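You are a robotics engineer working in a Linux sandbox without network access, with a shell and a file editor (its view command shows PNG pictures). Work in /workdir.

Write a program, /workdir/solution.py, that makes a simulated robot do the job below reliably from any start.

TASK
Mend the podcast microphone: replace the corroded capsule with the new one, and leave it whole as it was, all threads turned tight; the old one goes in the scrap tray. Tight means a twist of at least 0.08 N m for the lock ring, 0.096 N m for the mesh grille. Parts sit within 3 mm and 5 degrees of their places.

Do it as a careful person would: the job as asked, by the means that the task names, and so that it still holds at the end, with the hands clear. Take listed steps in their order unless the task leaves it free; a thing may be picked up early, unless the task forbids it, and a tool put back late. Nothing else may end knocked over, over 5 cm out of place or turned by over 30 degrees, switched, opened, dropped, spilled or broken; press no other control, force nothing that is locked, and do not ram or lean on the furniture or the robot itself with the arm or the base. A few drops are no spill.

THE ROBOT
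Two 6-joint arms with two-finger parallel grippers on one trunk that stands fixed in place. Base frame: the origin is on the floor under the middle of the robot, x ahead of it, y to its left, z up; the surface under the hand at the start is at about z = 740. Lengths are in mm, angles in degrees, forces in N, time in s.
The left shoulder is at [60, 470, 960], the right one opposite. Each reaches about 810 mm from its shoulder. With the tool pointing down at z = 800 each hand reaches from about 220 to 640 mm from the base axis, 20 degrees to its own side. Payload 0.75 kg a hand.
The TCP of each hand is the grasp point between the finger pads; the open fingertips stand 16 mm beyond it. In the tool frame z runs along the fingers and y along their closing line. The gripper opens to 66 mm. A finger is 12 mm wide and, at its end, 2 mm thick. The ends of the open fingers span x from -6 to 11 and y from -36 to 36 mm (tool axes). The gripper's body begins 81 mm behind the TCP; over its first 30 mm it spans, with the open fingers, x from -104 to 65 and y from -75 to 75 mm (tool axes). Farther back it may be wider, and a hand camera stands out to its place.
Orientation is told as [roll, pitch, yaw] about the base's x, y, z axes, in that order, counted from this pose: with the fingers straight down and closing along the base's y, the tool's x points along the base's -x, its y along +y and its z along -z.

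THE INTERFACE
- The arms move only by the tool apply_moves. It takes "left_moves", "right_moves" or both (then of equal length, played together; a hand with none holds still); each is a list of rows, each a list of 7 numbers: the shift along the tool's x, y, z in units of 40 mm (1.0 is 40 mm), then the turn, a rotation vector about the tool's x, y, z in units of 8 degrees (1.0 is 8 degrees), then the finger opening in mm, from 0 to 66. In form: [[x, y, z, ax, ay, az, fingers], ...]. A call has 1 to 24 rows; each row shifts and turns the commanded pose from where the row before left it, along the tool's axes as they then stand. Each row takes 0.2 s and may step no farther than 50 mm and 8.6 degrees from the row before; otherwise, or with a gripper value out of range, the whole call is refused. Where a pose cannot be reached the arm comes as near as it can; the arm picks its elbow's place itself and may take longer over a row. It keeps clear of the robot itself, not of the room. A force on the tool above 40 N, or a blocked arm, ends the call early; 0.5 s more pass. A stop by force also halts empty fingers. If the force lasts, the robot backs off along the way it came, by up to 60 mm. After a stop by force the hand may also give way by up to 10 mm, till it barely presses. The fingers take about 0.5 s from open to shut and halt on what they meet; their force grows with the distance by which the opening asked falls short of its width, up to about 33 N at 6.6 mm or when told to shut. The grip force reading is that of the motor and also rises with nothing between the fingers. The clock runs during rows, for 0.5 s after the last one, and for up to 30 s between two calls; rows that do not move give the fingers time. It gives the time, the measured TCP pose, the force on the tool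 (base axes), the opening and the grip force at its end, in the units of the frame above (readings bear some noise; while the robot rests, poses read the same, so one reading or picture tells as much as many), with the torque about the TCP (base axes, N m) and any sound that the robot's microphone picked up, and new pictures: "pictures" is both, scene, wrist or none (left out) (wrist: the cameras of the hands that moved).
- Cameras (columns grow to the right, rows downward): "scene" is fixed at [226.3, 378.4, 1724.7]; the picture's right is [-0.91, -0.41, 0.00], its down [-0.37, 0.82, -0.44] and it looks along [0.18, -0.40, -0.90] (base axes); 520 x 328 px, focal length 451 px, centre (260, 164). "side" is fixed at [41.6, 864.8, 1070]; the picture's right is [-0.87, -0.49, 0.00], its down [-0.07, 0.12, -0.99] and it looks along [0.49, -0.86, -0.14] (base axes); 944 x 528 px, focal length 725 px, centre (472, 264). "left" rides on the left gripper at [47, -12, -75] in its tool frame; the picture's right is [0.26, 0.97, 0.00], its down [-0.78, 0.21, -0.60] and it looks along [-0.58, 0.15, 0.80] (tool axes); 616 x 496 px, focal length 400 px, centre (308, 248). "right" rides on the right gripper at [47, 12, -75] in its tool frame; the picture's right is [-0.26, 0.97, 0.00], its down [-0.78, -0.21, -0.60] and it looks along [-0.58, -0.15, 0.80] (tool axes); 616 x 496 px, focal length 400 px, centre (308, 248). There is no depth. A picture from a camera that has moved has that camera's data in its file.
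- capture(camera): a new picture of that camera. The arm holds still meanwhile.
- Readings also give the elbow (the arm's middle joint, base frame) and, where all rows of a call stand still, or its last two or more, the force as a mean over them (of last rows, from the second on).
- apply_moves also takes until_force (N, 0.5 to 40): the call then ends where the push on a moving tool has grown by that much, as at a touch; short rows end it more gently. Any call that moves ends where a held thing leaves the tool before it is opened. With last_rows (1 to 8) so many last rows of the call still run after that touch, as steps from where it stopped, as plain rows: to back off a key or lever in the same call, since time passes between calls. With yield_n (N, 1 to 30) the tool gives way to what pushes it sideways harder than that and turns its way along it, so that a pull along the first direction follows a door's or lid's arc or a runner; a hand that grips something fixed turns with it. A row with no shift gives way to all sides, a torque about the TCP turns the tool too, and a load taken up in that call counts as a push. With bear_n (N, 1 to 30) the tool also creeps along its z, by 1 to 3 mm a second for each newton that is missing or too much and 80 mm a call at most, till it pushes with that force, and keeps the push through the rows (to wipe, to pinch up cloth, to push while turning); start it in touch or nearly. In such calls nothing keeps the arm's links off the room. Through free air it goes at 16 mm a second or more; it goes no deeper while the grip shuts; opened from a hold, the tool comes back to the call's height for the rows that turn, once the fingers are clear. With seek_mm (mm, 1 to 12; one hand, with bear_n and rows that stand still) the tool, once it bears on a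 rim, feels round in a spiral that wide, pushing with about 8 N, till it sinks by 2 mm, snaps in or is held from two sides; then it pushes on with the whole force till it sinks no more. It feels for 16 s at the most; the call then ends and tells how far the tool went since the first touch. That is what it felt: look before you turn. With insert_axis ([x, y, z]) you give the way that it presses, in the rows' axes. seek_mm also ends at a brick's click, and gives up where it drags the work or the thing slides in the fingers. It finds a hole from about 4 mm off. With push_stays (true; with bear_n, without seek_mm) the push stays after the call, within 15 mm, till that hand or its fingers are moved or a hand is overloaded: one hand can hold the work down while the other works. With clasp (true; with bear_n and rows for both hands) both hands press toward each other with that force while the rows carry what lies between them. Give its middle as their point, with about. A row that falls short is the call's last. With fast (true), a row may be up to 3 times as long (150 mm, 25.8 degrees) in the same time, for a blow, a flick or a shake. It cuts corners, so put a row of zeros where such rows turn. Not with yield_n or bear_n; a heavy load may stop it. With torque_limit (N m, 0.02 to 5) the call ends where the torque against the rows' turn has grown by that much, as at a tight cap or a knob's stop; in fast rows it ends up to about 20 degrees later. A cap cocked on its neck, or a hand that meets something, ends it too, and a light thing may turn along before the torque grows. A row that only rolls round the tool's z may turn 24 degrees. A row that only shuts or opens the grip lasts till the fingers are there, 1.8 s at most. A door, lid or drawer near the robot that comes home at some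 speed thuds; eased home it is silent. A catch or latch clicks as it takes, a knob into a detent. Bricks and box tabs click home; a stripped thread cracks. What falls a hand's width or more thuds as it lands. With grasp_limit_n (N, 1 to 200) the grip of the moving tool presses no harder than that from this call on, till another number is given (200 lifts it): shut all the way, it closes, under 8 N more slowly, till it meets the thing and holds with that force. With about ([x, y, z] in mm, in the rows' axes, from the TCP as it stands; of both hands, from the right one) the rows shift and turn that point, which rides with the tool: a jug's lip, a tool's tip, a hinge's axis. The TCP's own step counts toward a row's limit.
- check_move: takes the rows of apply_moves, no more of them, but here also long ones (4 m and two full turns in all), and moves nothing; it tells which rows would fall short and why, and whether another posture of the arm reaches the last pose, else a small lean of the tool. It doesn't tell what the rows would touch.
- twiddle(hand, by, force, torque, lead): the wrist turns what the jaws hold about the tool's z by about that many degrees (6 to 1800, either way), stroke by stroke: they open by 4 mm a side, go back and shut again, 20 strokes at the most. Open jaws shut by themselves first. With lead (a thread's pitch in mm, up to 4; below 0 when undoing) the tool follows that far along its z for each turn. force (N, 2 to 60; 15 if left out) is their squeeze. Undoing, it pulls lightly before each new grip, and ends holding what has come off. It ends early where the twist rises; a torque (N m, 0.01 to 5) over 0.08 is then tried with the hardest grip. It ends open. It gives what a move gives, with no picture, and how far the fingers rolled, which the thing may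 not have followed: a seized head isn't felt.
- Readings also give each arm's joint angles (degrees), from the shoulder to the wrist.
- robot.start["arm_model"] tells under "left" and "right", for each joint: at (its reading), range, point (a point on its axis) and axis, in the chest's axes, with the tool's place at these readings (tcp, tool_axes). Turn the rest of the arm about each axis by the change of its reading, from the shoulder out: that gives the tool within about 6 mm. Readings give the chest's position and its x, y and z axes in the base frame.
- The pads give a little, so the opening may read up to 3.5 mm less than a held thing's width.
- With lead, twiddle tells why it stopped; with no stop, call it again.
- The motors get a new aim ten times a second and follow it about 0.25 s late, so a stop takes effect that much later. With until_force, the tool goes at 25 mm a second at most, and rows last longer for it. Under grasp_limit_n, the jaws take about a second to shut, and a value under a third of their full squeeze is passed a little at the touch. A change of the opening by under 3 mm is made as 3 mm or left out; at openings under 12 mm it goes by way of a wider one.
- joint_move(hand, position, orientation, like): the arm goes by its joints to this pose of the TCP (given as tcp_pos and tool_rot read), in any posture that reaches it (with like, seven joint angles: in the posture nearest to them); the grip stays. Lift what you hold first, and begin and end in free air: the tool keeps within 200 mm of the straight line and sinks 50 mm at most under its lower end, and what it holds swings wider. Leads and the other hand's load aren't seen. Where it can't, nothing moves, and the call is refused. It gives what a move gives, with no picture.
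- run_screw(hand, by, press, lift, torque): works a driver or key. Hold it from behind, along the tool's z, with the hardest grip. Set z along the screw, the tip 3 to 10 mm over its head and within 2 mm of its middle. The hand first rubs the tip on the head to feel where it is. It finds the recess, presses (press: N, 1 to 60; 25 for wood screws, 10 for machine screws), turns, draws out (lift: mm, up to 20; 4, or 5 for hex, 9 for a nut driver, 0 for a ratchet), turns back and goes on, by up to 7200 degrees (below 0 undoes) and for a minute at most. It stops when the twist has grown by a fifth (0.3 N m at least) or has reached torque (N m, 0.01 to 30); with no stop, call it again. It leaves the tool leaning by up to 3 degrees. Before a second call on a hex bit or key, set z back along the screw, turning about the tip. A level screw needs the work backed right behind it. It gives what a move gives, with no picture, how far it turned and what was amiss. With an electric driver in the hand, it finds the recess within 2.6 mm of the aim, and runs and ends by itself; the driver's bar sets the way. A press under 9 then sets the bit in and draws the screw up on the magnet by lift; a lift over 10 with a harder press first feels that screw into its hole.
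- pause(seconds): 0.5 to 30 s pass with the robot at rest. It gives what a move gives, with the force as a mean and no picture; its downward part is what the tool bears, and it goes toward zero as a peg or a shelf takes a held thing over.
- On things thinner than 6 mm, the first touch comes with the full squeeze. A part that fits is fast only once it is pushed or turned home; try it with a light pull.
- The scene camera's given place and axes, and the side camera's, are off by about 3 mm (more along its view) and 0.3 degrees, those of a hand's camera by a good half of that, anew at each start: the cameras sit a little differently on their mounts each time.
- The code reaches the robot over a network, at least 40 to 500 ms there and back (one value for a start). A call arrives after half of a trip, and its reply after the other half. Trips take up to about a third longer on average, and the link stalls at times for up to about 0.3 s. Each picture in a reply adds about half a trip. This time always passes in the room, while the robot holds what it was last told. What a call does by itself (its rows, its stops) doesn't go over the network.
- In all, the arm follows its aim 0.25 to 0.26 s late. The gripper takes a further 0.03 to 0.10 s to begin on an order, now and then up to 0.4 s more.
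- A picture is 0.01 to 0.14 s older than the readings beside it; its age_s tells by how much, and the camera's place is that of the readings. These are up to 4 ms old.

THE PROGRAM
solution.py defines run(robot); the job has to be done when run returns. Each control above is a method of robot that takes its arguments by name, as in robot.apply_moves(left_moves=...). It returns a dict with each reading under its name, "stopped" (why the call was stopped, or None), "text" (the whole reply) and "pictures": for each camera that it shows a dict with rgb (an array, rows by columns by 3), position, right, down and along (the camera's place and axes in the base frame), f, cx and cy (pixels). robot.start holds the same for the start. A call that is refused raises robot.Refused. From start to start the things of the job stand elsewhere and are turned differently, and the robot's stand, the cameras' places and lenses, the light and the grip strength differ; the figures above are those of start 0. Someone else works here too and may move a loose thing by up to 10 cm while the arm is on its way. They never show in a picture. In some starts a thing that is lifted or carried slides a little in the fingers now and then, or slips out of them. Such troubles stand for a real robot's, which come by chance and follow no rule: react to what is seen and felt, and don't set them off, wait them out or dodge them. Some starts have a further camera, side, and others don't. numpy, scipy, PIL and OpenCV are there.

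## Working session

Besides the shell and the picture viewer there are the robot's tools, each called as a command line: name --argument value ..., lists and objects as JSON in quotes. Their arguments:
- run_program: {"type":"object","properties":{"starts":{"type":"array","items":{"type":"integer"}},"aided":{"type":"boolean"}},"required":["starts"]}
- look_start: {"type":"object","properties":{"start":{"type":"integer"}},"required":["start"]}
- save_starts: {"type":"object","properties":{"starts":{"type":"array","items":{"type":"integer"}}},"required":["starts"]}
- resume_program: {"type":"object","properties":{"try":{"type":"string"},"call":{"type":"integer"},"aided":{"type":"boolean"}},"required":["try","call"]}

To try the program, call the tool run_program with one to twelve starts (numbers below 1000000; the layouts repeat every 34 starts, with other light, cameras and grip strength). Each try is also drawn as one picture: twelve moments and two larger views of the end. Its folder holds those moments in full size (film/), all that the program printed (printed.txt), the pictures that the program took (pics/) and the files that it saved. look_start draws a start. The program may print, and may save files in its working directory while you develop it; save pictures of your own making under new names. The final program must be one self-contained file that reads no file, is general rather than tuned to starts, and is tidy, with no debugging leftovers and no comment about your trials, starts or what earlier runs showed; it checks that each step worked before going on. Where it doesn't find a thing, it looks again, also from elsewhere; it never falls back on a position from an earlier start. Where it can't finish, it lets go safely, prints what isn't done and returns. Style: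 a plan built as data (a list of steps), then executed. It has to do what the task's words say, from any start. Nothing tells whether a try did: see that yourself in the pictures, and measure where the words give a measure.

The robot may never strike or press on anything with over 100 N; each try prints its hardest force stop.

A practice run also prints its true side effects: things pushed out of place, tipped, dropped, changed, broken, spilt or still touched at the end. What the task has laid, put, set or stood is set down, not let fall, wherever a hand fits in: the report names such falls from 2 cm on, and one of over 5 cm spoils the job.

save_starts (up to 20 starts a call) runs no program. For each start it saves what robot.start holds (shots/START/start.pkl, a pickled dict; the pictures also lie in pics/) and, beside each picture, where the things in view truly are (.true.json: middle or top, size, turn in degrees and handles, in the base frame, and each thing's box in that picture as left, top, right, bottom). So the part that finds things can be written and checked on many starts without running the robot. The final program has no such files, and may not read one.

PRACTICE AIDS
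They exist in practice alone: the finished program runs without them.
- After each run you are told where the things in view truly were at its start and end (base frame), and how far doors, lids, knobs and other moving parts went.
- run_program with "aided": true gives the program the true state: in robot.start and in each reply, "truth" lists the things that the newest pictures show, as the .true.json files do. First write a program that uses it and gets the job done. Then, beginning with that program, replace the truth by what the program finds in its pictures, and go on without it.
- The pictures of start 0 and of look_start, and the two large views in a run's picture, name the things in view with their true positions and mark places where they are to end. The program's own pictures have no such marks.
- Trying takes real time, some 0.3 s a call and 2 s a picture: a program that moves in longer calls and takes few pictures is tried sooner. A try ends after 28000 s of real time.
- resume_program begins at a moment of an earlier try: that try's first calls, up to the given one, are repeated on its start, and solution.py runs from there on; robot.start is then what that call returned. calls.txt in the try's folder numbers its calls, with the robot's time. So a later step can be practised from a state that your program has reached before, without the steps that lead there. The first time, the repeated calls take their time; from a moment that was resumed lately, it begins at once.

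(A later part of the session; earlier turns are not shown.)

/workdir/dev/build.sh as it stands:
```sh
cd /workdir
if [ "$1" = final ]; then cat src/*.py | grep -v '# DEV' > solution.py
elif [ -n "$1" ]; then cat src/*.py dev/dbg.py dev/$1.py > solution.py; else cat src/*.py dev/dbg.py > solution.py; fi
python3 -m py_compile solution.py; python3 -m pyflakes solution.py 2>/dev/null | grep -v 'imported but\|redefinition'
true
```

```bash
cd /workdir && cat src/50*.py
```

```text
# ---------------------------------------------------------------- the bench

def block(*sides):
    """Points that fill a box."""
    return np.stack(np.meshgrid(*(np.linspace(a, b, int((b - a) / 18) + 2) for a, b in sides)), -1).reshape(-1, 3)


HOUSING = np.r_[block((-25, 25), (-78, 78), (-200, -72)), block((25, 65), (-35, 35), (-110, -76)),
                block((-112, -25), (-28, 28), (-150, -95))]
SPINS = range(168, -169, -12)
TILTS = range(0, 36, 5)
RIGHTING_TILT = -40
HANDY_REACH = 545.0


class Bench:
    """Knows where things stand, finds them again and takes the hands to them."""

    def __init__(self, robot):
        self.robot = robot
        self.left, self.right = self.hands = Hand(robot, "left"), Hand(robot, "right")
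        self.foam = Part("foam windscreen", FOAM, (blue_marks, 29, 18), seat=107, waist=33, width=50, squeeze=12)
        self.grille = Part("mesh grille", GRILLE, (speckle_marks, 40, 14), seat=95, waist=27, width=40, squeeze=18, tight=0.096)
        self.ring = Part("lock ring", RING, (red_marks, 8, 12), seat=105, waist=10, width=32, squeeze=15, tight=0.08)
        self.old = Capsule("corroded capsule", OLD_CAPSULE)
        self.new = Capsule("new capsule", NEW_CAPSULE)
        self.mic = Microphone([self.old, self.ring, self.grille, self.foam])
        self.tray = Tray()
        self.idle_twists, self.first_scene, self.changed = [], None, []
        self.bare, self.clutter = np.zeros(GRID.shape[:2], bool), np.zeros(GRID.shape[:2])

    def standing(self, *but):
        things = self.mic, self.tray, self.foam, self.grille, self.ring, self.old, self.new
        return [thing for thing in things if thing.place is not None and thing not in but]

    def scene(self):
        return View(self.robot.capture(camera="scene")["pictures"]["scene"])

    # -------- the table

    def note_bare(self, view):
        """Adds to the map of the bare table. Unknown things count as the higher the farther they reach from it."""
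        self.bare |= bare_table(view, self.bare | (abs(norm(GRID - self.mic.place) - 110) < 40))
        known = self.table()
        unknown = ~known & np.maximum.accumulate(known)
        self.clutter = np.minimum(12 * unknown + 1.4 * depth(unknown), 170)

    def table(self):
        """The cells that are bare or have things of the job on them."""
        known = self.bare | np.any([thing.distance(GRID) < 12 for thing in self.standing()], 0)
        return known if self.tray.place is None else known | (self.tray.outside(GRID) < 0)

    def ground(self, place):
        """The point under a place on the table, the tray's floor or the microphone's base."""
        on_base = self.mic.distance(flat(place) + UP * TABLE_Z) < 0
        return flat(place) + UP * (TABLE_Z + 10 * on_base + self.tray.floor * (self.tray.outside(place) < 0))

    def room(self, *but):
        """For each cell, how far it is from anything that stands on the table, and from its edge."""
        room = np.minimum(depth(self.table()), self.tray.outside(GRID))
        return np.min([room] + [thing.distance(GRID) - 8 for thing in self.standing(*but)], 0)

    def berth(self):
        """Where the microphone is worked on: where it stands, or the nearest free place within handy reach."""
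        mic, shoulder = self.mic, self.left.chain.shoulder
        if norm(flat(mic.place - shoulder)) < HANDY_REACH + 12:
            return mic.place
        way, beyond = norm(GRID - mic.place), norm(flat(GRID - shoulder)) - HANDY_REACH
        cost = way + 12 * (way - 38).clip(0) + 9 * beyond.clip(0) + 20 * (beyond - 7).clip(0) + 3 * (70 - self.room(mic)).clip(0)
        return mic.place + flat(GRID.reshape(-1, 3)[cost.argmin()] - mic.place)

    def free_spot(self, hand, taker):
        """The handiest bare spot where one hand can put the part that it holds and the taker can pick it up.

        A capsized part is also given the direction in which it is to lie, so that it can be righted.
        """
        part, berth = hand.held, self.berth()
        room = np.minimum(self.room(), np.minimum(norm(GRID - berth), norm(GRID - self.mic.place)) - 90)
        reaches = np.array([norm(flat(GRID - each.chain.shoulder)) for each in (hand, taker)])
        from_edge = np.maximum.accumulate(self.bare).cumsum(0) * CELL
        cost = (norm(GRID - berth) + 3 * (abs(reaches - 420) - 100).clip(0).max(0)
                + 8 * (55 - room).clip(0) + 2 * (110 - from_edge).clip(0))
        cost[(room < max(part.profile)[0] + 6) | (reaches.max(0) > 700)] = np.inf
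        options = []
        while cost.min() < np.inf and not any(option[0] < 0.1 for option in options):
            spot = GRID.reshape(-1, 3)[cost.argmin()]
            outward = spot - taker.chain.shoulder
            for by in (0, 45, -45, 160, -160) if part.capsized else (0,):
                part.axis = part.resting(unit(flat(turned(UP * by) @ outward))) if part.capsized else part.axis
                taking = self.best_grip([taker], part, [spot], [RIGHTING_TILT] if part.capsized else TILTS)
                options.append((max(self.carrying(hand, spot)[0], taking[0]), spot, part.axis))
            cost[norm(GRID - spot) < 25 + min(len(options), 25)] = np.inf
        cramp, spot, part.axis = min(options, key=lambda option: option[0], default=(np.inf, None, part.axis))
        log("spot", spot, part.axis, "cramp %.2f" % cramp, len(options))  # DEV
        if cramp > 1:
            raise Failure("there is no room for the %s" % part.name)
        return spot

    # -------- getting about

    def above(self, place):
        """The point over a place at which a tip clears everything on the table."""
        return np.r_[place[:2], max(place[2], TABLE_Z + self.mic.height + 14)]

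    def rise(self, hand):
        """Draws the hand straight up, as far as it reaches, till it is clear."""
        place, lean, _ = hand.tip_pose(hand.goal)
        lowest = place[2] if hand.held else hand.p[2] - 18
        lift = self.above(flat(place))[2] - lowest
        path = [hand.posture(place + UP * z, hand.goal[5], lean, hand.goal) for z in np.arange(lift, 0, -15)[::-1]]
        path = [q for q in path if q is not None]
        if lift > 3 and path and not hand.follow(path, ease=False):
            raise Trouble("the %s hand was stopped on its way up" % hand.name)

    def travel(self, hand, place, spin=0.0, tip=None):
        """Takes a tip to a place by way of free air, with the other hand out of the way."""
        for other in self.hands:
            if other is not hand:
                self.park(other)
        if tip is None and norm(place - hand.at) < 15:
            hand.move(place, pace=8)
        else:
            self.fly(hand, place, spin, hand.tip if tip is None else tip)

    def fly(self, hand, place, spin, tip):
        self.rise(hand)
        held_tip, hand.tip, hand.parked = hand.tip, tip, False
        hand.opening = hand.opening if hand.held else 66.0
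        try:
            if not hand.move(self.above(place), place, spin=spin, pace=28):
                raise Trouble("the %s hand was stopped on its way" % hand.name)
        finally:
            hand.tip = held_tip if hand.held else tip

    def park(self, hand):
        if not hand.parked:
            self.fly(hand, hand.chain.shoulder * [1, 1.25, 0] + [230, 0, TABLE_Z + 270], 0.0, BARE_TIP)
            hand.parked = True

    def stance(self, hand, part, place, tilt, grain=None):
        """How cramped a hand is at best with a part at a place (0 not at all, over 1 too much), and its spin for that."""
        tip, best = part.tip(tilt), (np.inf, 0.0)
        turn_matters = part.capsized or part.place is not None and norm(place - part.place) < 15
        others = [thing for thing in self.standing(part) if thing is not self.mic or norm(flat(thing.place - place)) > 15]
        for spin in sorted(SPINS, key=lambda spin: abs(abs(spin) - 36 * (len(part.misses) % 5))):
            q = hand.posture(place, spin, tip=tip)
            high = None if q is None else hand.posture(self.above(place), spin, near=q, tip=tip)
            if high is None:
                continue
            tcp, axes, _ = hand.chain.forward(q)
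            axes = axes @ hand.error(spin)
            half = np.array([0, part.opening(axes[:, 1]) / 2, 0])
            finger = np.r_[np.linspace(FINGER[:4], FINGER[4:], 7).reshape(-1, 3) + half, np.linspace(PAD, PAD + half, 15)]
            housing, fingers = tcp + HOUSING @ axes.T, tcp + np.r_[finger, finger * [1, -1, 1]] @ axes.T
            to_trunk = np.max([housing[:, 0] - 145, abs(housing[:, 1]) - 320, housing[:, 2] - 940], 0).min()
            buried = max((TABLE_Z + cell(self.clutter, points) - points[:, 2]).max() for points in (housing, fingers))
            askew = part.askew(axes, tilt) if grain is None else angle(flat(axes @ grain), flat(part.axis))
            cramp = max(0, (35 - min(q[2], high[2] + 3)) / 9, (26 - min(q[4], high[4])) / 9, (abs(q[3]) - 65) / 25,
                        (q[4] - 114) / 7, (q[1] - 62.5) / 3, (25 - to_trunk) / 15, 0.7 * buried / (abs(buried) + 10),
                        turn_matters * (askew - 7) / 20,
                        *((14 - thing.distance(housing).min()) / 10 for thing in others),
                        *((6 - thing.distance(fingers).min()) / 6 for thing in others))
            if cramp < best[0] - 0.05:
                best = cramp, float(spin)
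            if cramp == 0:
                return 0, float(spin)
        return best

    def carrying(self, hand, place):
        return self.stance(hand, hand.held, place, hand.tilt, hand.grain)

    def best_grip(self, hands, part, places, tilts=TILTS):
        """The least cramped way to carry a part between the places: cramp, hand and tilt."""
        best = np.inf, None, None
        for tilt in tilts:
            for hand in hands:
                cramp = max(self.stance(hand, part, place, tilt)[0] for place in places)
                if cramp == 0:
                    return 0, hand, tilt
                if cramp < best[0] - 0.05:
                    best = cramp, hand, tilt
        return best

    def overlook(self, hand, place, least_tilt=0, spin=0.0, distance=370.0):
        """A wide picture of a place from above."""
        aim = hand.mount + distance * unit(hand.lens[2] - 0.2 * hand.lens[1])
        for tilt in range(least_tilt, 46, 5):
            axis = turned([0, tilt, 0]) @ -UP
            q = hand.posture(place, spin, tip=np.array([aim, axis]))
            if q is not None:
                tip = np.array([PAD, axis])
                station = self.above(hand.chain.forward(q, PAD)[0] - UP * 35) + UP * 35
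                station[2] = max(station[2], TABLE_Z + 200)
                if hand.posture(station, spin, tip=tip) is not None:
                    self.travel(hand, station, spin, tip)
                    break
        return hand.mask(hand.picture())

    # -------- finding things

    def lookouts(self, near):
        """Places all over the table, the nearest first."""
        places = GRID[70:240:75, 70::75].reshape(-1, 3)
        if self.bare.any():
            places = places[cell(blurred(self.table(), 60), places) > 0.1]
        return places[np.argsort(norm(places - (places.mean(0) if near is None else near)))]

    def changes(self, thing):
        """Places where the scene camera shows something new since the survey, the plainest first."""
        if self.first_scene is None:
            return
        for hand in self.hands:
            self.park(hand)
        view = self.scene()
        for other in self.standing(thing, self.tray):
            view.hide(lathe(other.profile, other.place + other.foot(other.axis), other.axis), 2)
        change = view.tone - self.first_scene.tone
        change = ramp(norm(change - np.median(change, (0, 1))), 12, 50) * view.free
        self.changed = [place for place, strength in spots(view, (lambda _: change, 12, 1.3 * thing.marks[2]))
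                        if strength > 0.07 and cell(blurred(self.table(), 25), place) > 0.1]
        log("  changes", *["%s" % p[:2] for p in self.changed[:9]], len(self.changed))  # DEV
        yield from self.changed[:6]

    def likeness(self, view, thing, match):
        """A match counts for less where another thing stands, where nothing has changed, and after misses there."""
        if match.score < 0.3 or match.share_seen < 0.5:
            return -1.0
        middle = match.origin + match.axis * thing.height / 2
        doubt = 0.08 * sum(norm(flat(middle - miss)) < 25 for miss in thing.misses)
        if thing is not self.mic:
            doubt += 0.25 * any(other.distance(middle) < 4 for other in self.standing(thing))
            doubt += 0.15 * (thing.fallen and all(norm(flat(middle - place)) > 30 for place in self.changed))
        return thing.likeness(view, match) - doubt

    def sightings(self, hand, view, thing, hint):
        """Matches of a thing anywhere on the table in a hand's picture, the likeliest first."""
        guesses = [place for place, _ in spots(view, thing.marks)]
        if thing is not self.mic:
            self.note_bare(view)
            around = blurred(self.table(), 25)
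            guesses = [self.ground(place) for place in guesses if cell(around, place) > 0.3
                       and all(other.distance(place + UP * 18) > 6 for other in self.standing(thing))]
        matches = [hand.fit(view, thing, place, 2 + 0.3 * thing.marks[2]) for place in guesses[:4]]
        matches += [] if hint is None else [hand.fit(view, thing, self.ground(hint), 10)]
        for match in matches:  # DEV
            seen(hand, view, thing, match, rate=self.likeness(view, thing, match))  # DEV
        rated = sorted(((self.likeness(view, thing, match), match) for match in matches), key=lambda pair: -pair[0])
        return [match for likeness, match in rated if likeness > -0.08]

    def confirm(self, hand, thing, match, spin):
        """Makes sure of a sighting from right over it."""
        place = match.origin - thing.foot(thing.resting(match.axis))
        view = self.overlook(hand, place, spin=spin, distance=300)
        match = hand.fit(view, thing, place if thing is self.mic else self.ground(place), 8)
        seen(hand, view, thing, match, rate=self.likeness(view, thing, match))  # DEV
        if self.likeness(view, thing, match) < 0.05:
            return False
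        thing.seen_as(match)
        thing.fallen &= abs(thing.axis[2]) > 0.5
        return True

    def search(self, hand, thing):
        """Looks for a thing around its last place, where the scene has changed, and all over the table.

        Then it does so again from other sides and with the other hand.
        """
        def places():
            if last is not None and not thing.fallen:
                yield last, None
            if thing is not self.mic:
                yield from ((place, place) for place in self.changes(thing))
            yield from ((place, None) for place in self.lookouts(self.mic.place if last is None else last))

        last, other = thing.place, self.left if hand is self.right else self.right
        for hand, spin in ((hand, 0), (hand, 50), (other, 0), (hand, -50)):
            thing.fallen |= thing is not self.mic and (spin != 0 and last is not None or not thing.upright)
            for place, hint in places():
                view = self.overlook(hand, place, spin=spin)
                if any(self.confirm(hand, thing, match, spin) for match in self.sightings(hand, view, thing, hint)):
                    return
        raise Failure("the %s is nowhere to be seen" % thing.name)

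    def find_tray(self, hand):
        """Looks for the tray from the hand, from the scene camera, and then from all over the table."""
        def views():
            if self.tray.place is not None:
                yield self.overlook(hand, self.tray.place)
            self.park(hand)
            yield self.scene()
            yield from (self.overlook(hand, place) for place in self.lookouts(self.tray.place))

        if not any(self.tray.spot(view) for view in views()):
            raise Failure("the scrap tray is nowhere to be seen")

    def align(self, hand):
        """Learns how the hand is truly turned, by a slanting look at the microphone from afar."""
        view = self.overlook(hand, self.mic.place + UP * 40, least_tilt=15)
        sighted = copy.copy(self.mic)
        if hand.sight(sighted, 15, view):
            seen_at, known_at = flat(sighted.place - hand.p), flat(self.mic.place - hand.p)
            if angle(seen_at, known_at) < 9 and abs(norm(seen_at) - norm(known_at)) < 15:
                hand.correct(swing(seen_at, known_at))
        log("align", hand.name, turn_of(hand.skew), hand.mount, len(hand.mounts))  # DEV
```

```bash
cd /workdir && cat src/60*.py
```

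```text
# ---------------------------------------------------------------- handling

THREAD_LENGTH = 3.0
PITCH = 1.0
STROKE = 160.0
HARDEST = 200


class Handling(Bench):
    """Picking up, setting down, and taking parts off the microphone and putting them on."""

    def target(self, part):
        return self.mic.place + UP * (part.seat + part.rise) if part in self.mic.parts else part.target()

    def approach(self, hand, part, tilt, inset=PAD[0]):
        """Brings the open fingers just over a part. Tells whether it is still as it was."""
        thing = self.mic if part in self.mic.parts else part
        before, target = copy.copy(thing), self.target(part)
        spin = self.stance(hand, part, target, tilt)[1]
        part.misses.append(thing.place)
        self.travel(hand, target + UP * part.headroom, spin, part.tip(tilt, inset))
        if not hand.sight(thing, 6):
            self.search(hand, thing)
            return False
        part.misses.pop()
        if norm(flat(thing.place - before.place)) > 8 or angle(thing.axis, before.axis) > 12:
            return False
        thing.fallen = False
        return True

    def grasp(self, hand, part, squeeze):
        """Centres the fingers round a part that is under or between them and shuts them."""
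        thing = self.mic if part in self.mic.parts else part
        hand.opening, target = part.opening(hand.tool[:, 1]), self.target(part)
        if norm(target - hand.at) > 8:
            hand.move(np.r_[target[:2], hand.at[2]], target + UP * 2, pace=8)
        if not hand.sight(thing, 3) or norm(self.target(part) - hand.at) > 12:
            part.misses.append(thing.place)
            return False
        hand.settle(self.target(part), 0.9, 1.3)
        return hand.close_on(part, self.target(part), squeeze)

    def pick(self, hand, part, tilt):
        """Picks a part up. A righting grip goes on to give it a quarter turn toward upright."""
        if hand.lean_doubt > 1:
            self.align(hand)
        if self.approach(hand, part, tilt) and self.grasp(hand, part, part.squeeze):
            part.place, part.dropped, part.misses = None, False, []
            hand.move(hand.at + UP * 25, pace=8)
            if tilt == RIGHTING_TILT:
                self.rise(hand)
                turn, part.axis = (90, ROUND[0]) if part.axis[2] < -0.5 else (angle(part.axis, UP), UP)
                hand.tip = part.tip(tilt + turn)
            hand.check_hold(hand.picture())

    def lower(self, hand, base, height, lowest, lag=2.5):
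        """Sinks the held part over a base point in short steps till it is held up. Gives the height reached."""
        shift = flat(hand.tip_pose(hand.goal)[0] - base) + 0.6 * flat(base - hand.at)
        while height > lowest:
            height, before = height - 4, hand.at[2]
            hand.move(base + shift.clip(-3, 3) + UP * height, pace=2, ease=False)
            shift = shift.clip(-3, 3) + 0.5 * flat(base - hand.at)
            log("  down %d" % height, hand.at - base, shift[:2])  # DEV
            if hand.at[2] > max(base[2] + height + lag, before - 3):
                break
        return hand.at[2] - base[2]

    def hover(self, hand, place, height):
        """Brings the held part upright over a place, and gives the picture from there."""
        for _ in range(3):
            tip = hand.tip
            self.travel(hand, place + UP * height, self.carrying(hand, place)[1])
            view = hand.picture()
            hand.check_hold(view)
            if angle(tip[1], hand.tip[1]) < 4:
                break
        return hand.mask(view)

    def set_down(self, hand, place):
        """Puts the held part down at a place. Keeps hold of it if something is in the way."""
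        part = hand.held
        self.hover(hand, place, 36)
        if self.lower(hand, place, 36, 12, 8) > 19 or self.lower(hand, place, 12, -4 if part.soft else -12) > 11:
            show(hand, "ODD in the way", part.name)  # DEV
            self.bare &= norm(GRID - place) > 30
            return
        part.axis, part.place = UP if part.upright else part.resting(hand.tool @ hand.grain), hand.at
        part.place += hand.at - part.target()
        hand.let_go()
        part.fallen = not hand.sight(part, 3)
        show(hand, "set down", part.name, "micro")  # DEV

    def take_off(self, part, tilt):
        """Lifts the top part off the microphone, unless the microphone comes along."""
        hand, mic = self.left, self.mic
        if not (self.approach(hand, part, tilt) and self.grasp(hand, part, part.squeeze)):
            return
        start = hand.at
        mic.remove(part)
        hand.move(start + UP * 12, pace=2)
        view = hand.mask(hand.picture())
        stays, comes = (Match(view, BODY, place, UP, hand.p, (2, 2, 0.5, 0.3, 0.3)).score
                        for place in (mic.place, mic.place + hand.at - start))
        show(hand, "lift stays %.2f comes %.2f" % (stays, comes), "micro", part.name)  # DEV
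        if comes > stays:
            log("ODD comes along")  # DEV
            mic.add(part, part.rise)
            hand.move(start - UP, pace=2)
            hand.let_go()
            part.rise = max(0.0, part.rise - PITCH)
            return
        hand.move(np.r_[start[:2], mic.place[2] + mic.height + 8], pace=3)

    def put_on(self, part):
        """Lowers the held part onto the microphone. Each time that it catches, it is aimed a little differently."""
        hand, mic, catches = self.left, self.mic, part.catches
        rise = THREAD_LENGTH if part.tight else 0.0
        rest, height, before = part.seat + rise, mic.height + 10, mic.place
        view = self.hover(hand, mic.place + UP * rest, height + 2 - rest)
        if not hand.sight(mic, 3, view):
            self.search(hand, mic)
            return
        if norm(flat(mic.place - before)) > 8:
            return
        base = mic.place + (0.8 if part.soft else 0.25) * (catches % 6) * ROUND[catches * 46 % len(ROUND)]
        hand.settle(base + UP * height, 1.0, 1.5)
        if self.lower(hand, base, height, rest - 8, 7 if part.soft else 2.5) < rest + 2:
            mic.add(part, rise)
            hand.let_go()
            show(hand, "put on", part.name, "micro")  # DEV
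            return
        show(hand, "CAUGHT", part.name, "micro")  # DEV
        hand.move(base + UP * height, pace=3)
        part.catches += 1
        if part.catches % 6 == 0:
            self.set_down(hand, self.free_spot(hand, hand))

    def gauge(self, part, enough):
        """How far the microphone's top part stands above its seat, or None if it does not show there.

        Unless that is little enough, it is measured again from two other sides.
        """
        hand, mic, rises = self.left, self.mic, []
        for spin in (0, 30, -30):
            if spin or norm(hand.at - self.target(part)) > 20:
                self.travel(hand, self.target(part) + UP * part.headroom, spin, part.tip(10))
            view = hand.mask(hand.picture())
            if hand.sight(mic, 3, view):
                match = hand.fit(view, part, self.target(part), 1.0)
                seen(hand, view, part, match)  # DEV
                log("rise", float(match.origin[2] - mic.place[2] - part.seat))  # DEV
                rises += [match.origin[2] - mic.place[2] - part.seat] if match.score > 0.4 else []
            if min(rises, default=enough) < enough:
                break
        return min(rises, default=None)

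    def find_fallen(self, part, near):
        """Finds a part that has come down: on the microphone, seated or perched, or else anywhere and any way up."""
        hand, mic = self.left, self.mic
        if part.upright:
            view = self.overlook(hand, mic.place + UP * 100, least_tilt=15, distance=260)
            hand.sight(mic, 6, view)
            match = max((hand.fit(view, part, mic.place + UP * height, 4)
                         for height in np.arange(part.seat + 2, mic.height + 4, 8)), key=lambda match: match.score)
            seen(hand, view, part, match, rate=part.likeness(view, match) if match.score > .3 else -1.0)  # DEV
            if match.score > 0.3 and part.likeness(view, match) > 0.1:
                part.seen_as(match)
                if norm(part.place - mic.place - UP * (part.seat + 1)) < 6 or part.soft:
                    mic.add(part, part.place[2] - mic.place[2] - part.seat if part.soft else THREAD_LENGTH * bool(part.tight))
                return
        part.place, part.fallen, part.dropped = self.ground(near), True, True
        self.search(hand, part)

    def pass_on(self, part, place, hands):
        """One move toward having a part in one of the hands, gripped so that it can be put at a place.

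        Gives that hand once it is so.
        """
        holder = next((hand for hand in self.hands if hand.held is part), None)
        if holder in hands and not part.capsized and -7 < holder.tilt < 45 and self.carrying(holder, place)[0] <= 1:
            return holder
        if holder:
            taker = min(hands, key=lambda hand: norm(place - hand.chain.shoulder))
            self.set_down(holder, self.free_spot(holder, taker))
            return None
        able, start = [self.left] if part in self.mic.parts else self.hands, self.target(part)
        if part.capsized:
            cramp, hand, tilt = self.best_grip(able, part, [start], [RIGHTING_TILT])
        else:
            cramp, hand, tilt = self.best_grip([hand for hand in able if hand in hands], part, [start, place])
        if cramp > 0.75:
            cramp, hand, tilt = self.best_grip(able, part, [start])
        if cramp > 1.5:
            raise Failure("no hand gets at the %s" % part.name)
        log("way", part.name, hand.name, tilt, "cramp %.2f" % cramp)  # DEV
        if part in self.mic.parts:
            self.take_off(part, tilt)
        else:
            self.pick(hand, part, tilt)
        return None

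    def shift(self, mic, place):
        """Carries the microphone a short way, just over the table."""
        hand = self.left
        cramp, _, tilt = self.best_grip([hand], mic, [mic.place, place])
        if cramp < 1.5 and self.approach(hand, mic, tilt) and self.grasp(hand, mic, mic.squeeze):
            hand.move(hand.at + UP * 14, place + UP * 14, pace=5)
            show(hand, "carried", "micro")  # DEV
            self.lower(hand, place, 14, -8)
            mic.place = hand.at
            hand.let_go()
            hand.sight(mic, 5)
            show(hand, "moved", "micro")  # DEV

    def draw_near(self, mic):
        """Brings the microphone where the hand can turn its threads."""
        for _ in tries(5, "the microphone cannot be brought within reach"):
            berth = self.berth()
            if norm(berth - mic.place) < 6:
                return
            self.shift(mic, berth)

    def bite(self, part, spin):
        """Grips a threaded part for a stroke, and presses so that the microphone does not turn along."""
        hand = self.left
        self.draw_near(self.mic)
        hand.tip = part.tip(0, 1.2)
        place, lean, _ = hand.tip_pose(hand.q)
        if (norm(place - self.target(part)) > 8 or angle(lean, UP) > 4) and not self.approach(hand, part, 0, 1.2):
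            return False
        hand.roll(spin)
        self.idle_twists.append(abs(hand.twist))
        if not self.grasp(hand, part, HARDEST):
            self.rise(hand)
            return False
        hand.move(hand.at - UP * 5, ease=False)
        return True

    def turn_home(self, part):
        """One tightening stroke, in ever shorter steps till the thread is at its end. Gives the twist reached."""
        hand, idle, twists = self.left, np.median(self.idle_twists), [0.0] * 3
        yaws = []  # DEV
        while hand.goal[5] > -STROKE and np.mean(twists[-2:]) < 0.26 and twists[-1] < 0.3 and np.sum(twists[-16:]) < 2.7:
            step = 2.0 if max(twists[-2:]) > 0.06 else max(8.0, 360 * (part.rise / PITCH - 0.4))
            before = hand.goal[5]
            ran = hand.roll(max(before - step, -STROKE), 7, **({"torque_limit": 0.02} if step > 8 else {}))
            part.rise = max(0.0, part.rise - (before - hand.goal[5]) / 360 * PITCH)
            twists.append(hand.twist - idle if ran else 0.07)
            yaws.append(yaw(hand, part) if np.mean(twists[-3:]) > 0.09 else "")  # DEV
            if not ran:
                hand.move(hand.at - UP * 5, ease=False)
        log("  idle %.3f twists" % idle, " ".join("%d%s" % (100 * t, y) for t, y in zip(twists[3:], yaws)))  # DEV
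        return np.mean(twists[-3:]) if hand.goal[5] > -STROKE else 0.0


# ---------------------------------------------------------------- the steps

class Job(Handling):
    """The steps of the repair. Each goes on from the state that it finds and checks its outcome."""

    def survey(self, mic):
        for hand in self.hands:
            self.park(hand)
            hand.picture()
        view, hand = self.scene(), self.left
        mic.place = next((place for place, _ in spots(view, mic.marks)), None)
        for _ in tries(4, "the microphone does not show clearly"):
            if mic.place is not None:
                self.align(hand)
                self.travel(hand, mic.place + UP * (mic.height + 25) + 30 * unit(flat(hand.p - mic.place)), tip=self.foam.tip(5))
                if hand.sight(mic, 10):
                    break
            self.search(hand, mic)
        mic.home = mic.place
        self.align(hand)
        self.tray.spot(view)
        self.note_bare(view)
        for side in (-50, 20):
            toward = turned(UP * side) @ unit(flat(hand.chain.shoulder - mic.place))
            self.note_bare(self.overlook(hand, mic.place + 130 * toward))
        if self.tray.place is None:
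            self.find_tray(hand)
        self.search(hand, self.new)
        self.first_scene = view

    def unscrew(self, part):
        hand = self.left
        for _ in tries(12, "the %s does not come loose" % part.name):
            if part.rise >= THREAD_LENGTH:
                return
            if self.bite(part, -STROKE):
                hand.roll(STROKE, 12)
                self.idle_twists.append(abs(hand.twist))
                self.mic.add(part, min(THREAD_LENGTH, part.rise + (hand.q[5] + STROKE) / 360 * PITCH))
                hand.let_go()
                show(hand, "undone", "micro", part.name)  # DEV

    def set_aside(self, part):
        hand = self.left
        for _ in tries(12, "the %s cannot be set aside" % part.name):
            if part in self.mic.parts and part.tight:
                self.unscrew(part)
            if part.place is not None and part.upright:
                return
            if self.pass_on(part, self.mic.place + UP * part.seat, [hand]):
                self.set_down(hand, self.free_spot(hand, hand))

    def scrap(self, part):
        tray = self.tray
        self.find_tray(self.left)
        for _ in tries(14, "the %s cannot be brought to the tray" % part.name):
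            if part.place is not None and tray.outside(part.place) < 0:
                if not part.dropped or part.misses or self.best_grip(self.hands, part, [part.target()])[0] > 0.7:
                    return
            hand = self.pass_on(part, tray.place + UP * tray.floor, self.hands)
            if hand:
                self.set_down(hand, tray.place + UP * tray.floor)
                self.find_tray(hand)

    def fit(self, part):
        mic, slack = self.mic, 4.0 if part.tight else 2.0
        for _ in tries(30, "the %s does not go on" % part.name):
            if part in mic.parts:
                limit = slack + THREAD_LENGTH * bool(part.tight)
                rise = self.gauge(part, limit)
                if rise is None:
                    log("ODD absent")  # DEV
                    mic.remove(part)
                    self.find_fallen(part, mic.place)
                    rise = part.rise
                if part in mic.parts and rise < limit:
                    return
                log("ODD too high")  # DEV
            if self.pass_on(part, mic.place + UP * part.seat, [self.left]):
                self.put_on(part)

    def tighten(self, part):
        for _ in tries(16, "the %s does not get tight" % part.name):
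            if self.bite(part, STROKE):
                twist = self.turn_home(part)
                self.mic.rebuild()
                self.left.let_go()
                show(self.left, "stroke %.2f left %.2f" % (twist, part.rise), "micro", part.name)  # DEV
                if twist > 1.5 * part.tight:
                    if part.rise < 1.2 or (self.gauge(part, 1.5) or 0.0) < 1.5:
                        return
                    log("ODD binds")  # DEV
                    self.set_aside(part)
                    self.fit(part)

    def put_back(self, mic):
        for _ in range(4):
            away = flat(mic.place - mic.home)
            place = mic.place - away + 12 * unit(away)
            if norm(away) < 30 or cell(self.room(mic), place) < 50:
                return
            self.shift(mic, place)

    def withdraw(self, _):
        for hand in self.hands:
            for _ in range(3):
                if hand.held:
                    self.set_down(hand, self.free_spot(hand, hand))
            self.park(hand)

    def release_microphone(self):
        for hand in self.hands:
            if {hand.held, hand.lost} & {self.mic, *self.mic.parts}:
                hand.lost = None
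                hand.let_go()
                self.rise(hand)

    def recover(self):
        """Finds what has slipped from the fingers."""
        self.release_microphone()
        for hand in self.hands:
            if hand.lost:
                show(hand, "SLIPPED", "micro", hand.lost.name)  # DEV
                hand.let_go()
                self.find_fallen(hand.lost, hand.at)
                log("FELL", hand.lost.place, hand.lost.axis, tr(self.robot.capture(camera="left"), hand.lost.name))  # DEV
                hand.lost = None

    def carry_out(self, step, thing):
        """Runs a step, and takes it up again after a mishap."""
        for _ in tries(6, "the work on the %s keeps going wrong" % thing.name):
            try:
                self.recover()
                return step(self, thing)
            except Trouble as trouble:
                log("RETRY", trouble)  # DEV
                print("Trying again, because %s." % trouble)

    def give_up(self):
        try:
            self.release_microphone()
            self.withdraw(self.mic)
        except (Trouble, Failure, self.robot.Refused) as trouble:
            print("The hands are not clear, because %s." % trouble)


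PLAN = [
    ("look over the bench", Job.survey, "mic"),
    ("pull off the foam windscreen", Job.set_aside, "foam"),
    ("bring the microphone within reach", Job.draw_near, "mic"),
    ("unscrew the mesh grille", Job.unscrew, "grille"),
    ("set the mesh grille aside", Job.set_aside, "grille"),
    ("unscrew the lock ring", Job.unscrew, "ring"),
    ("set the lock ring aside", Job.set_aside, "ring"),
    ("put the corroded capsule in the scrap tray", Job.scrap, "old"),
    ("put the new capsule in", Job.fit, "new"),
    ("put the lock ring on", Job.fit, "ring"),
    ("tighten the lock ring", Job.tighten, "ring"),
    ("put the mesh grille on", Job.fit, "grille"),
    ("tighten the mesh grille", Job.tighten, "grille"),
    ("put the microphone back in its place", Job.put_back, "mic"),
    ("push the foam windscreen on", Job.fit, "foam"),
    ("take the hands away", Job.withdraw, "mic"),
]


def run(robot):
    job = Job(robot)
    for number, (words, step, name) in enumerate(PLAN):
        log("==", words, "t%d" % job.left.reply["time"])  # DEV
        try:
            job.carry_out(step, getattr(job, name))
        except (Failure, robot.Refused) as failure:
            log("TROUBLE", failure)  # DEV
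            job.give_up()
            print("Stopped, because %s. Not done: %s." % (failure, "; ".join(words for words, _, _ in PLAN[number:])))
            return
    print("The microphone is mended.")
```

```bash
cd /workdir && sh dev/build.sh final && wc solution.py && grep -n 'log(\|show(\|seen(\|DEV' solution.py | head; cat dev/dbg.py; cat dev/lg.sh dev/sum.sh dev/brief.sh; cat dev/p11.py; ls runs | tail -15
```

```text
 1657  9494 79046 solution.py
454:    def share_seen(self):
528:    r, g, b = np.log(cv2.GaussianBlur(view.rgb.astype(np.float32), (0, 0), 0.8) + 10).transpose(2, 0, 1)


# ---- development only
import builtins, pickle
from PIL import Image
np.set_printoptions(precision=1, suppress=True, linewidth=220)
_f = open('log.txt', 'w')
def log(*a): builtins.print(*[('%.2f' % x if isinstance(x, float) else '[' + ' '.join('%.1f' % y for y in x) + ']' if isinstance(x, (np.ndarray, list)) and np.ndim(x) == 1 else x) for x in a], file=_f, flush=True)
def truth(d, name):
    for x in d.get('truth', []):
        if name in x['name'] and 'centre' in x and 'holder' not in x['name']: return x
def tr(d, *names):
    X = [(n, truth(d, n)) for n in names or ('micro', 'new', 'corr', 'ring', 'grille', 'foam')]
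    return 'T ' + ' | '.join('%s %g %g %g y%d t%d' % (n, *x['centre'], x.get('yaw', 0), x.get('tilt', 0)) for n, x in X if x)
def show(h, tag, *names):
    p, lean, _ = h.tip_pose(h.goal); d = h.reply
    log(tag, 't%d' % d['time'], 'at', h.at, 'miss', h.at - p, 'spin %d' % h.q[5], 'F', d[h.name + '_contact_force'], 'tw', h.twist, 'w %.1f' % h.width, d['stopped'] or '', *[l for l in d['text'].split('\n') if 'sound' in l.lower() or 'hear' in l or 'out of reach' in l],
        tr(h.robot.capture(camera=h.name), *names) if names and 'truth' in h.robot.start else '')
SIDE = False
def draw(v, ms, k=2):
    im = cv2.resize(v.rgb, None, fx=k, fy=k, interpolation=cv2.INTER_CUBIC)
    for m in ms:
        if m.dev:
            for u, g in zip(m.dev['U'], m.dev['good']): cv2.circle(im, tuple(((u + .5) * k - .5).round().astype(int).tolist()), 1, (0, 255, 0) if g > .4 else (255, 0, 255), -1)
    return im
def cut(v,m):
    d=m.dev; lo,hi=d['U'].min(0),d['U'].max(0); c=lo+hi; h=(hi-lo).max()+30
    return np.array(Image.fromarray(draw(v,[m])).crop((int(c[0]-h),int(c[1]-h),int(c[0]+h),int(c[1]+h))))
_n = [0]
def seen(h, v, thing, m, held=False, rate=False):
    _n[0] += 1
    if held: log('  #%d hold' % _n[0], thing.name, (m.origin - h.p) @ h.tool, np.degrees(m.axis @ h.tool)[:2], 'd', m.change, 'score', float(m.score))
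    else: log('  #%d see' % _n[0], thing.name, m.origin + (m.axis - UP) * thing.height, 'd', m.change, 'score', float(m.score), 'dbt', float(m.doubt[3:].max()), *(['ax', m.axis] if m.axis[2] < .9 else []), *(['like', float(rate)] if rate else []))
    if isinstance(thing, Capsule) and not held and m.score > .4:
        mid = m.origin + m.axis * 15; T = sorted((float(norm(mid - x['centre'])), x['name']) for x in _T[0] if 'centre' in x)[:1]
        u = v.project(mid).astype(int); r = int(45 * v.f / norm(mid - v.centre)); box = np.s_[max(u[1] - r, 0):u[1] + r, max(u[0] - r, 0):u[0] + r]
        pickle.dump(dict(want=thing.name, T=T, score=m.score, axis=m.axis, far=norm(mid - v.centre), facing=unit(v.centre - m.origin) @ m.axis, rgb=v.rgb[box], free=v.free[box] > 0, body=v.inside(HEAD, m)[box], all=v.inside(thing.profile, m)[box], top=v.inside([(6.5, 30.6)], m)[box], ref=np.percentile(hues(v)[0][v.free > 0], 70)), open('c%03d.pkl' % _n[0], 'wb'))
    if m.dev and m.score > .3: Image.fromarray(cut(v, m)).resize((360, 360)).save('m%03d.jpg' % _n[0], quality=90)
def yaw(h, part):
    if 'truth' not in h.robot.start: return ''
    d = h.robot.capture(camera='left'); a, b = truth(d, part.name), truth(d, 'micro')
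    return '(%d,%d)' % ((a['yaw'] - b['yaw']) % 360, b['yaw']) if a and b else ''

_T = [[]]
class Spy:
    def __init__(s, robot): s.r = robot
    def __getattr__(s, n): return getattr(s.r, n)
    def capture(s, **k):
        d = s.r.capture(**k); _T[0] = d.get('truth', [])
        if d.get('time', 0) > LIMIT[0]: LIMIT[0] = 1e9; raise Failure('DEV time limit')
        return d
LIMIT = [2200]
_plain = run
def run(robot): _plain(Spy(robot))
# lg.sh run_start 'from-regex' n
cd /workdir; sh dev/brief.sh runs/$1 | grep -v '  down' | sed -n "/$2/,\$p" | sed 's/ d \[[^]]*\]//; s/ dbt [0-9.]*//; s/\([0-9][0-9]\)\.[0-9]\([] ]\)/\1\2/g; s/; the commanded.*one//' | cut -c1-150 | head -${3:-40}
cd /workdir; n=$(ls -d runs/* | tail -1 | cut -d/ -f2 | cut -d_ -f1); for d in $(ls -d runs/${1:-$n}_* | sort -V); do echo "## $d $(tail -1 $d/calls.txt)"; sh dev/brief.sh $d | grep -E 'STOPPED|SLIPPED|FELL|CAUGHT|TROUBLE|RETRY|stroke 0\.[0-9]*[1-9]|^rise|ODD|^way.*(right|cramp 0.[1-9]|cramp 1)' | sed 's/; the commanded pose is now the measured one//; s/^\(stroke [0-9.]* left [0-9.]*\) .*/\1/; s/^CAUGHT.* T \([a-z]*\) .*/CAUGHT \1/; s/^STOPPED.*torque.*/tq/; /^STOPPED.* w [45][0-9].*left the tool *$/d' | cut -c1-200 | awk '/^rise|^stroke|^CAUGHT|^way|^tq/{printf "%s; ",$0; next}{print}'; echo; done
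cd /workdir; d=${1:-$(ls -d runs/* | tail -1)}; cut -c1-220 $d/log.txt | sed 's/ miss .* w / w /; s/microphone/mic/; s/foam windscreen/foam/; s/mesh grille/grille/; s/lock ring/ring/; s/corroded capsule/old/; s/new capsule/new/'
_run=run
def run(robot):
    rng=np.random.default_rng(int(abs(sum(robot.start['left_tcp_pos']))*10)+SEED)
    plan={n:int(rng.integers(0,2)) for n in ('foam','grille','ring')}; plan.update(new=0,corroded=0)
    plan={n:k for n,k in plan.items() if n in DROPS}; log('PLAN',plan)
    armed=[0]; am=robot.apply_moves; fly=Bench.fly
    class R:
        def __getattr__(s,n): return getattr(robot,n)
        def apply_moves(s,**k):
            rows=k.get('left_moves') or k.get('right_moves')
            if armed[0] and len(rows)>=9:
                i=int(rng.integers(1,len(rows)-6))
                for r in rows[i:i+5]: r[6]=min(66,armed[0]+26)
                armed[0]=0; log('ODD drop at row',i,len(rows))
            return am(**k)
    def f(self,hand,place,spin,tip):
        if hand.held and norm(flat(place-hand.at))>60:
            for n in plan:
                if n in hand.held.name:
                    plan[n]-=1
                    if plan[n]==-1: self.rise(hand); armed[0]=hand.held.width
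        try: fly(self,hand,place,spin,tip)
        finally: armed[0]=0
    Bench.fly=f
    _run(R())
SEED=2; DROPS=('new','corroded'); PLAN=PLAN[:9]; LIMIT[0]=1300
042_start29
042_start30
042_start31
042_start32
042_start33
043_start29
043_start3
043_start30
043_start38
043_start39
043_start46
043_start47
043_start7
043_start8
043_start9
```

run_program --starts '[100,101,102,103]'

```text
start 100: the program ran to its end; ended at 1054 s after 600 calls; force stops 0; side effects: none; picture: runs/044_start100/film.png
truly, at the start (base frame, mm): podcast microphone middle [394.0, -17.0, 796.0], turned -89.0 degrees; new capsule middle [265.0, -56.0, 755.0], turned -136.0 degrees; foam windscreen middle [394.0, -17.0, 876.0], turned -89.0 degrees; mesh grille middle [394.0, -17.0, 864.0], turned -89.0 degrees; scrap tray top [452.0, -170.0, 744.0], turned -90.0 degrees; capsule holder middle [312.0, -140.0, 746.0], turned 90.0 degrees; scrap tray middle [452.0, -170.0, 753.0], turned -90.0 degrees; black keycap middle [312.0, 356.0, 745.0], turned -84.0 degrees; orange keycap middle [372.0, 356.0, 745.0], turned -99.0 degrees; leaflet middle [658.0, 83.0, 873.0], turned -79.0 degrees; jog wheel middle [492.0, 350.0, 748.0], turned 90.0 degrees; purple keycap middle [312.0, 408.0, 745.0], turned -92.0 degrees; blue keycap middle [372.0, 408.0, 745.0], turned -84.0 degrees; green keycap middle [432.0, 408.0, 745.0], turned -90.0 degrees; red plug middle [358.0, -525.0, 745.0], turned 90.0 degrees
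truly, at the end (base frame, mm): podcast microphone middle [368.0, 19.0, 796.0], turned -89.0 degrees; new capsule middle [368.0, 18.0, 859.0], turned -120.0 degrees; foam windscreen middle [368.0, 18.0, 876.0], turned -113.0 degrees; mesh grille middle [368.0, 19.0, 864.0], turned 94.0 degrees; corroded capsule middle [454.0, -168.0, 759.0], turned -143.0 degrees; scrap tray top [454.0, -169.0, 744.0], turned -90.0 degrees; red plug middle [358.0, -565.0, 745.0], turned 90.0 degrees; red plug middle [358.0, -525.0, 745.0], turned 90.0 degrees; keypad case middle [412.0, 610.0, 757.0], turned -90.0 degrees; red keycap middle [312.0, 460.0, 745.0], turned -94.0 degrees; white keycap middle [372.0, 460.0, 745.0], turned -99.0 degrees; purple keycap middle [312.0, 408.0, 745.0], turned -92.0 degrees; yellow keycap middle [432.0, 460.0, 745.0], turned -92.0 degrees; red patch lead middle [474.0, -545.0, 742.0]; blue keycap middle [372.0, 408.0, 745.0], turned -84.0 degrees; green keycap middle [432.0, 408.0, 745.0], turned -90.0 degrees
The microphone is mended.

start 101: the program ran to its end; ended at 974 s after 580 calls; force stops 0; side effects: none; picture: runs/044_start101/film.png
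truly, at the start (base frame, mm): podcast microphone middle [475.0, 145.0, 796.0], turned -73.0 degrees; new capsule middle [606.0, 139.0, 755.0], turned 74.0 degrees; foam windscreen middle [475.0, 145.0, 876.0], turned -73.0 degrees; mesh grille middle [475.0, 145.0, 864.0], turned -73.0 degrees; scrap tray top [552.0, -20.0, 744.0], turned -90.0 degrees; capsule holder middle [412.0, 10.0, 746.0], turned 90.0 degrees; scrap tray middle [552.0, -20.0, 753.0], turned -90.0 degrees; black keycap middle [412.0, 506.0, 745.0], turned -84.0 degrees
truly, at the end (base frame, mm): podcast microphone middle [474.0, 145.0, 796.0], turned -74.0 degrees; new capsule middle [475.0, 145.0, 859.0], turned 38.0 degrees; foam windscreen middle [475.0, 146.0, 876.0], turned -70.0 degrees; mesh grille middle [474.0, 145.0, 864.0], turned 110.0 degrees; corroded capsule middle [553.0, -14.0, 759.0], turned -83.0 degrees; scrap tray top [551.0, -21.0, 744.0], turned -90.0 degrees; red keycap middle [412.0, 610.0, 745.0], turned -94.0 degrees; purple keycap middle [412.0, 558.0, 745.0], turned -92.0 degrees; black keycap middle [412.0, 506.0, 745.0], turned -84.0 degrees; white keycap middle [472.0, 610.0, 745.0], turned -99.0 degrees; blue keycap middle [472.0, 558.0, 745.0], turned -84.0 degrees; orange keycap middle [472.0, 506.0, 745.0], turned -99.0 degrees; yellow keycap middle [532.0, 610.0, 745.0], turned -92.0 degrees; green keycap middle [532.0, 558.0, 745.0], turned -90.0 degrees; red plug middle [458.0, -415.0, 745.0], turned 90.0 degrees; keypad case middle [512.0, 760.0, 757.0], turned -90.0 degrees
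The microphone is mended.

start 102: the program ran to its end; ended at 960 s after 561 calls; force stops 0; side effects: none; picture: runs/044_start102/film.png
truly, at the start (base frame, mm): podcast microphone middle [479.0, 156.0, 796.0], turned -60.0 degrees; new capsule middle [294.0, -88.0, 755.0], turned -145.0 degrees; foam windscreen middle [479.0, 156.0, 876.0], turned -60.0 degrees; mesh grille middle [479.0, 156.0, 864.0], turned -60.0 degrees; scrap tray top [502.0, -70.0, 744.0], turned -90.0 degrees; capsule holder middle [362.0, -40.0, 746.0], turned 90.0 degrees; orange keycap middle [422.0, 456.0, 745.0], turned -99.0 degrees; black keycap middle [362.0, 456.0, 745.0], turned -84.0 degrees; jog wheel middle [542.0, 450.0, 748.0], turned 90.0 degrees; scrap tray middle [502.0, -70.0, 753.0], turned -90.0 degrees; blue keycap middle [422.0, 508.0, 745.0], turned -84.0 degrees; purple keycap middle [362.0, 508.0, 745.0], turned -92.0 degrees; green keycap middle [482.0, 508.0, 745.0], turned -90.0 degrees; white keycap middle [422.0, 560.0, 745.0], turned -99.0 degrees; yellow keycap middle [482.0, 560.0, 745.0], turned -92.0 degrees; leaflet middle [754.0, 153.0, 873.0], turned -88.0 degrees
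truly, at the end (base frame, mm): podcast microphone middle [479.0, 156.0, 796.0], turned -62.0 degrees; new capsule middle [479.0, 156.0, 859.0], turned -121.0 degrees; foam windscreen middle [478.0, 156.0, 876.0], turned -58.0 degrees; mesh grille middle [479.0, 156.0, 864.0], turned 131.0 degrees; corroded capsule middle [508.0, -71.0, 759.0], turned -76.0 degrees; scrap tray top [501.0, -70.0, 744.0], turned -90.0 degrees; red keycap middle [362.0, 560.0, 745.0], turned -94.0 degrees; purple keycap middle [362.0, 508.0, 745.0], turned -92.0 degrees; white keycap middle [422.0, 560.0, 745.0], turned -99.0 degrees; black keycap middle [362.0, 456.0, 745.0], turned -84.0 degrees; blue keycap middle [422.0, 508.0, 745.0], turned -84.0 degrees; red plug middle [408.0, -465.0, 745.0], turned 90.0 degrees; orange keycap middle [422.0, 456.0, 745.0], turned -99.0 degrees; yellow keycap middle [482.0, 560.0, 745.0], turned -92.0 degrees; red plug middle [408.0, -425.0, 745.0], turned 90.0 degrees; keypad case middle [462.0, 710.0, 757.0], turned -90.0 degrees
The microphone is mended.

start 103: the program ran to its end; ended at 942 s after 564 calls; force stops 0; side effects: none; picture: runs/044_start103/film.png
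truly, at the start (base frame, mm): podcast microphone middle [441.0, 151.0, 796.0], turned -79.0 degrees; new capsule middle [579.0, 116.0, 755.0], turned 99.0 degrees; foam windscreen middle [441.0, 151.0, 876.0], turned -79.0 degrees; mesh grille middle [441.0, 151.0, 864.0], turned -79.0 degrees; scrap tray top [523.0, -47.0, 744.0], turned -142.0 degrees; capsule holder middle [412.0, -40.0, 746.0], turned 90.0 degrees; scrap tray middle [523.0, -47.0, 753.0], turned -142.0 degrees
truly, at the end (base frame, mm): podcast microphone middle [442.0, 150.0, 796.0], turned -79.0 degrees; new capsule middle [442.0, 150.0, 859.0], turned 77.0 degrees; foam windscreen middle [442.0, 149.0, 876.0], turned -76.0 degrees; mesh grille middle [442.0, 150.0, 864.0], turned 106.0 degrees; corroded capsule middle [532.0, -48.0, 759.0], turned -113.0 degrees; scrap tray top [523.0, -47.0, 744.0], turned -142.0 degrees; red keycap middle [412.0, 560.0, 745.0], turned -94.0 degrees; purple keycap middle [412.0, 508.0, 745.0], turned -92.0 degrees; black keycap middle [412.0, 456.0, 745.0], turned -84.0 degrees; white keycap middle [472.0, 560.0, 745.0], turned -99.0 degrees; blue keycap middle [472.0, 508.0, 745.0], turned -84.0 degrees; red plug middle [458.0, -465.0, 745.0], turned 90.0 degrees; orange keycap middle [472.0, 456.0, 745.0], turned -99.0 degrees; red plug middle [458.0, -425.0, 745.0], turned 90.0 degrees; yellow keycap middle [532.0, 560.0, 745.0], turned -92.0 degrees; keypad case middle [512.0, 710.0, 757.0], turned -90.0 degrees
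The microphone is mended.
```

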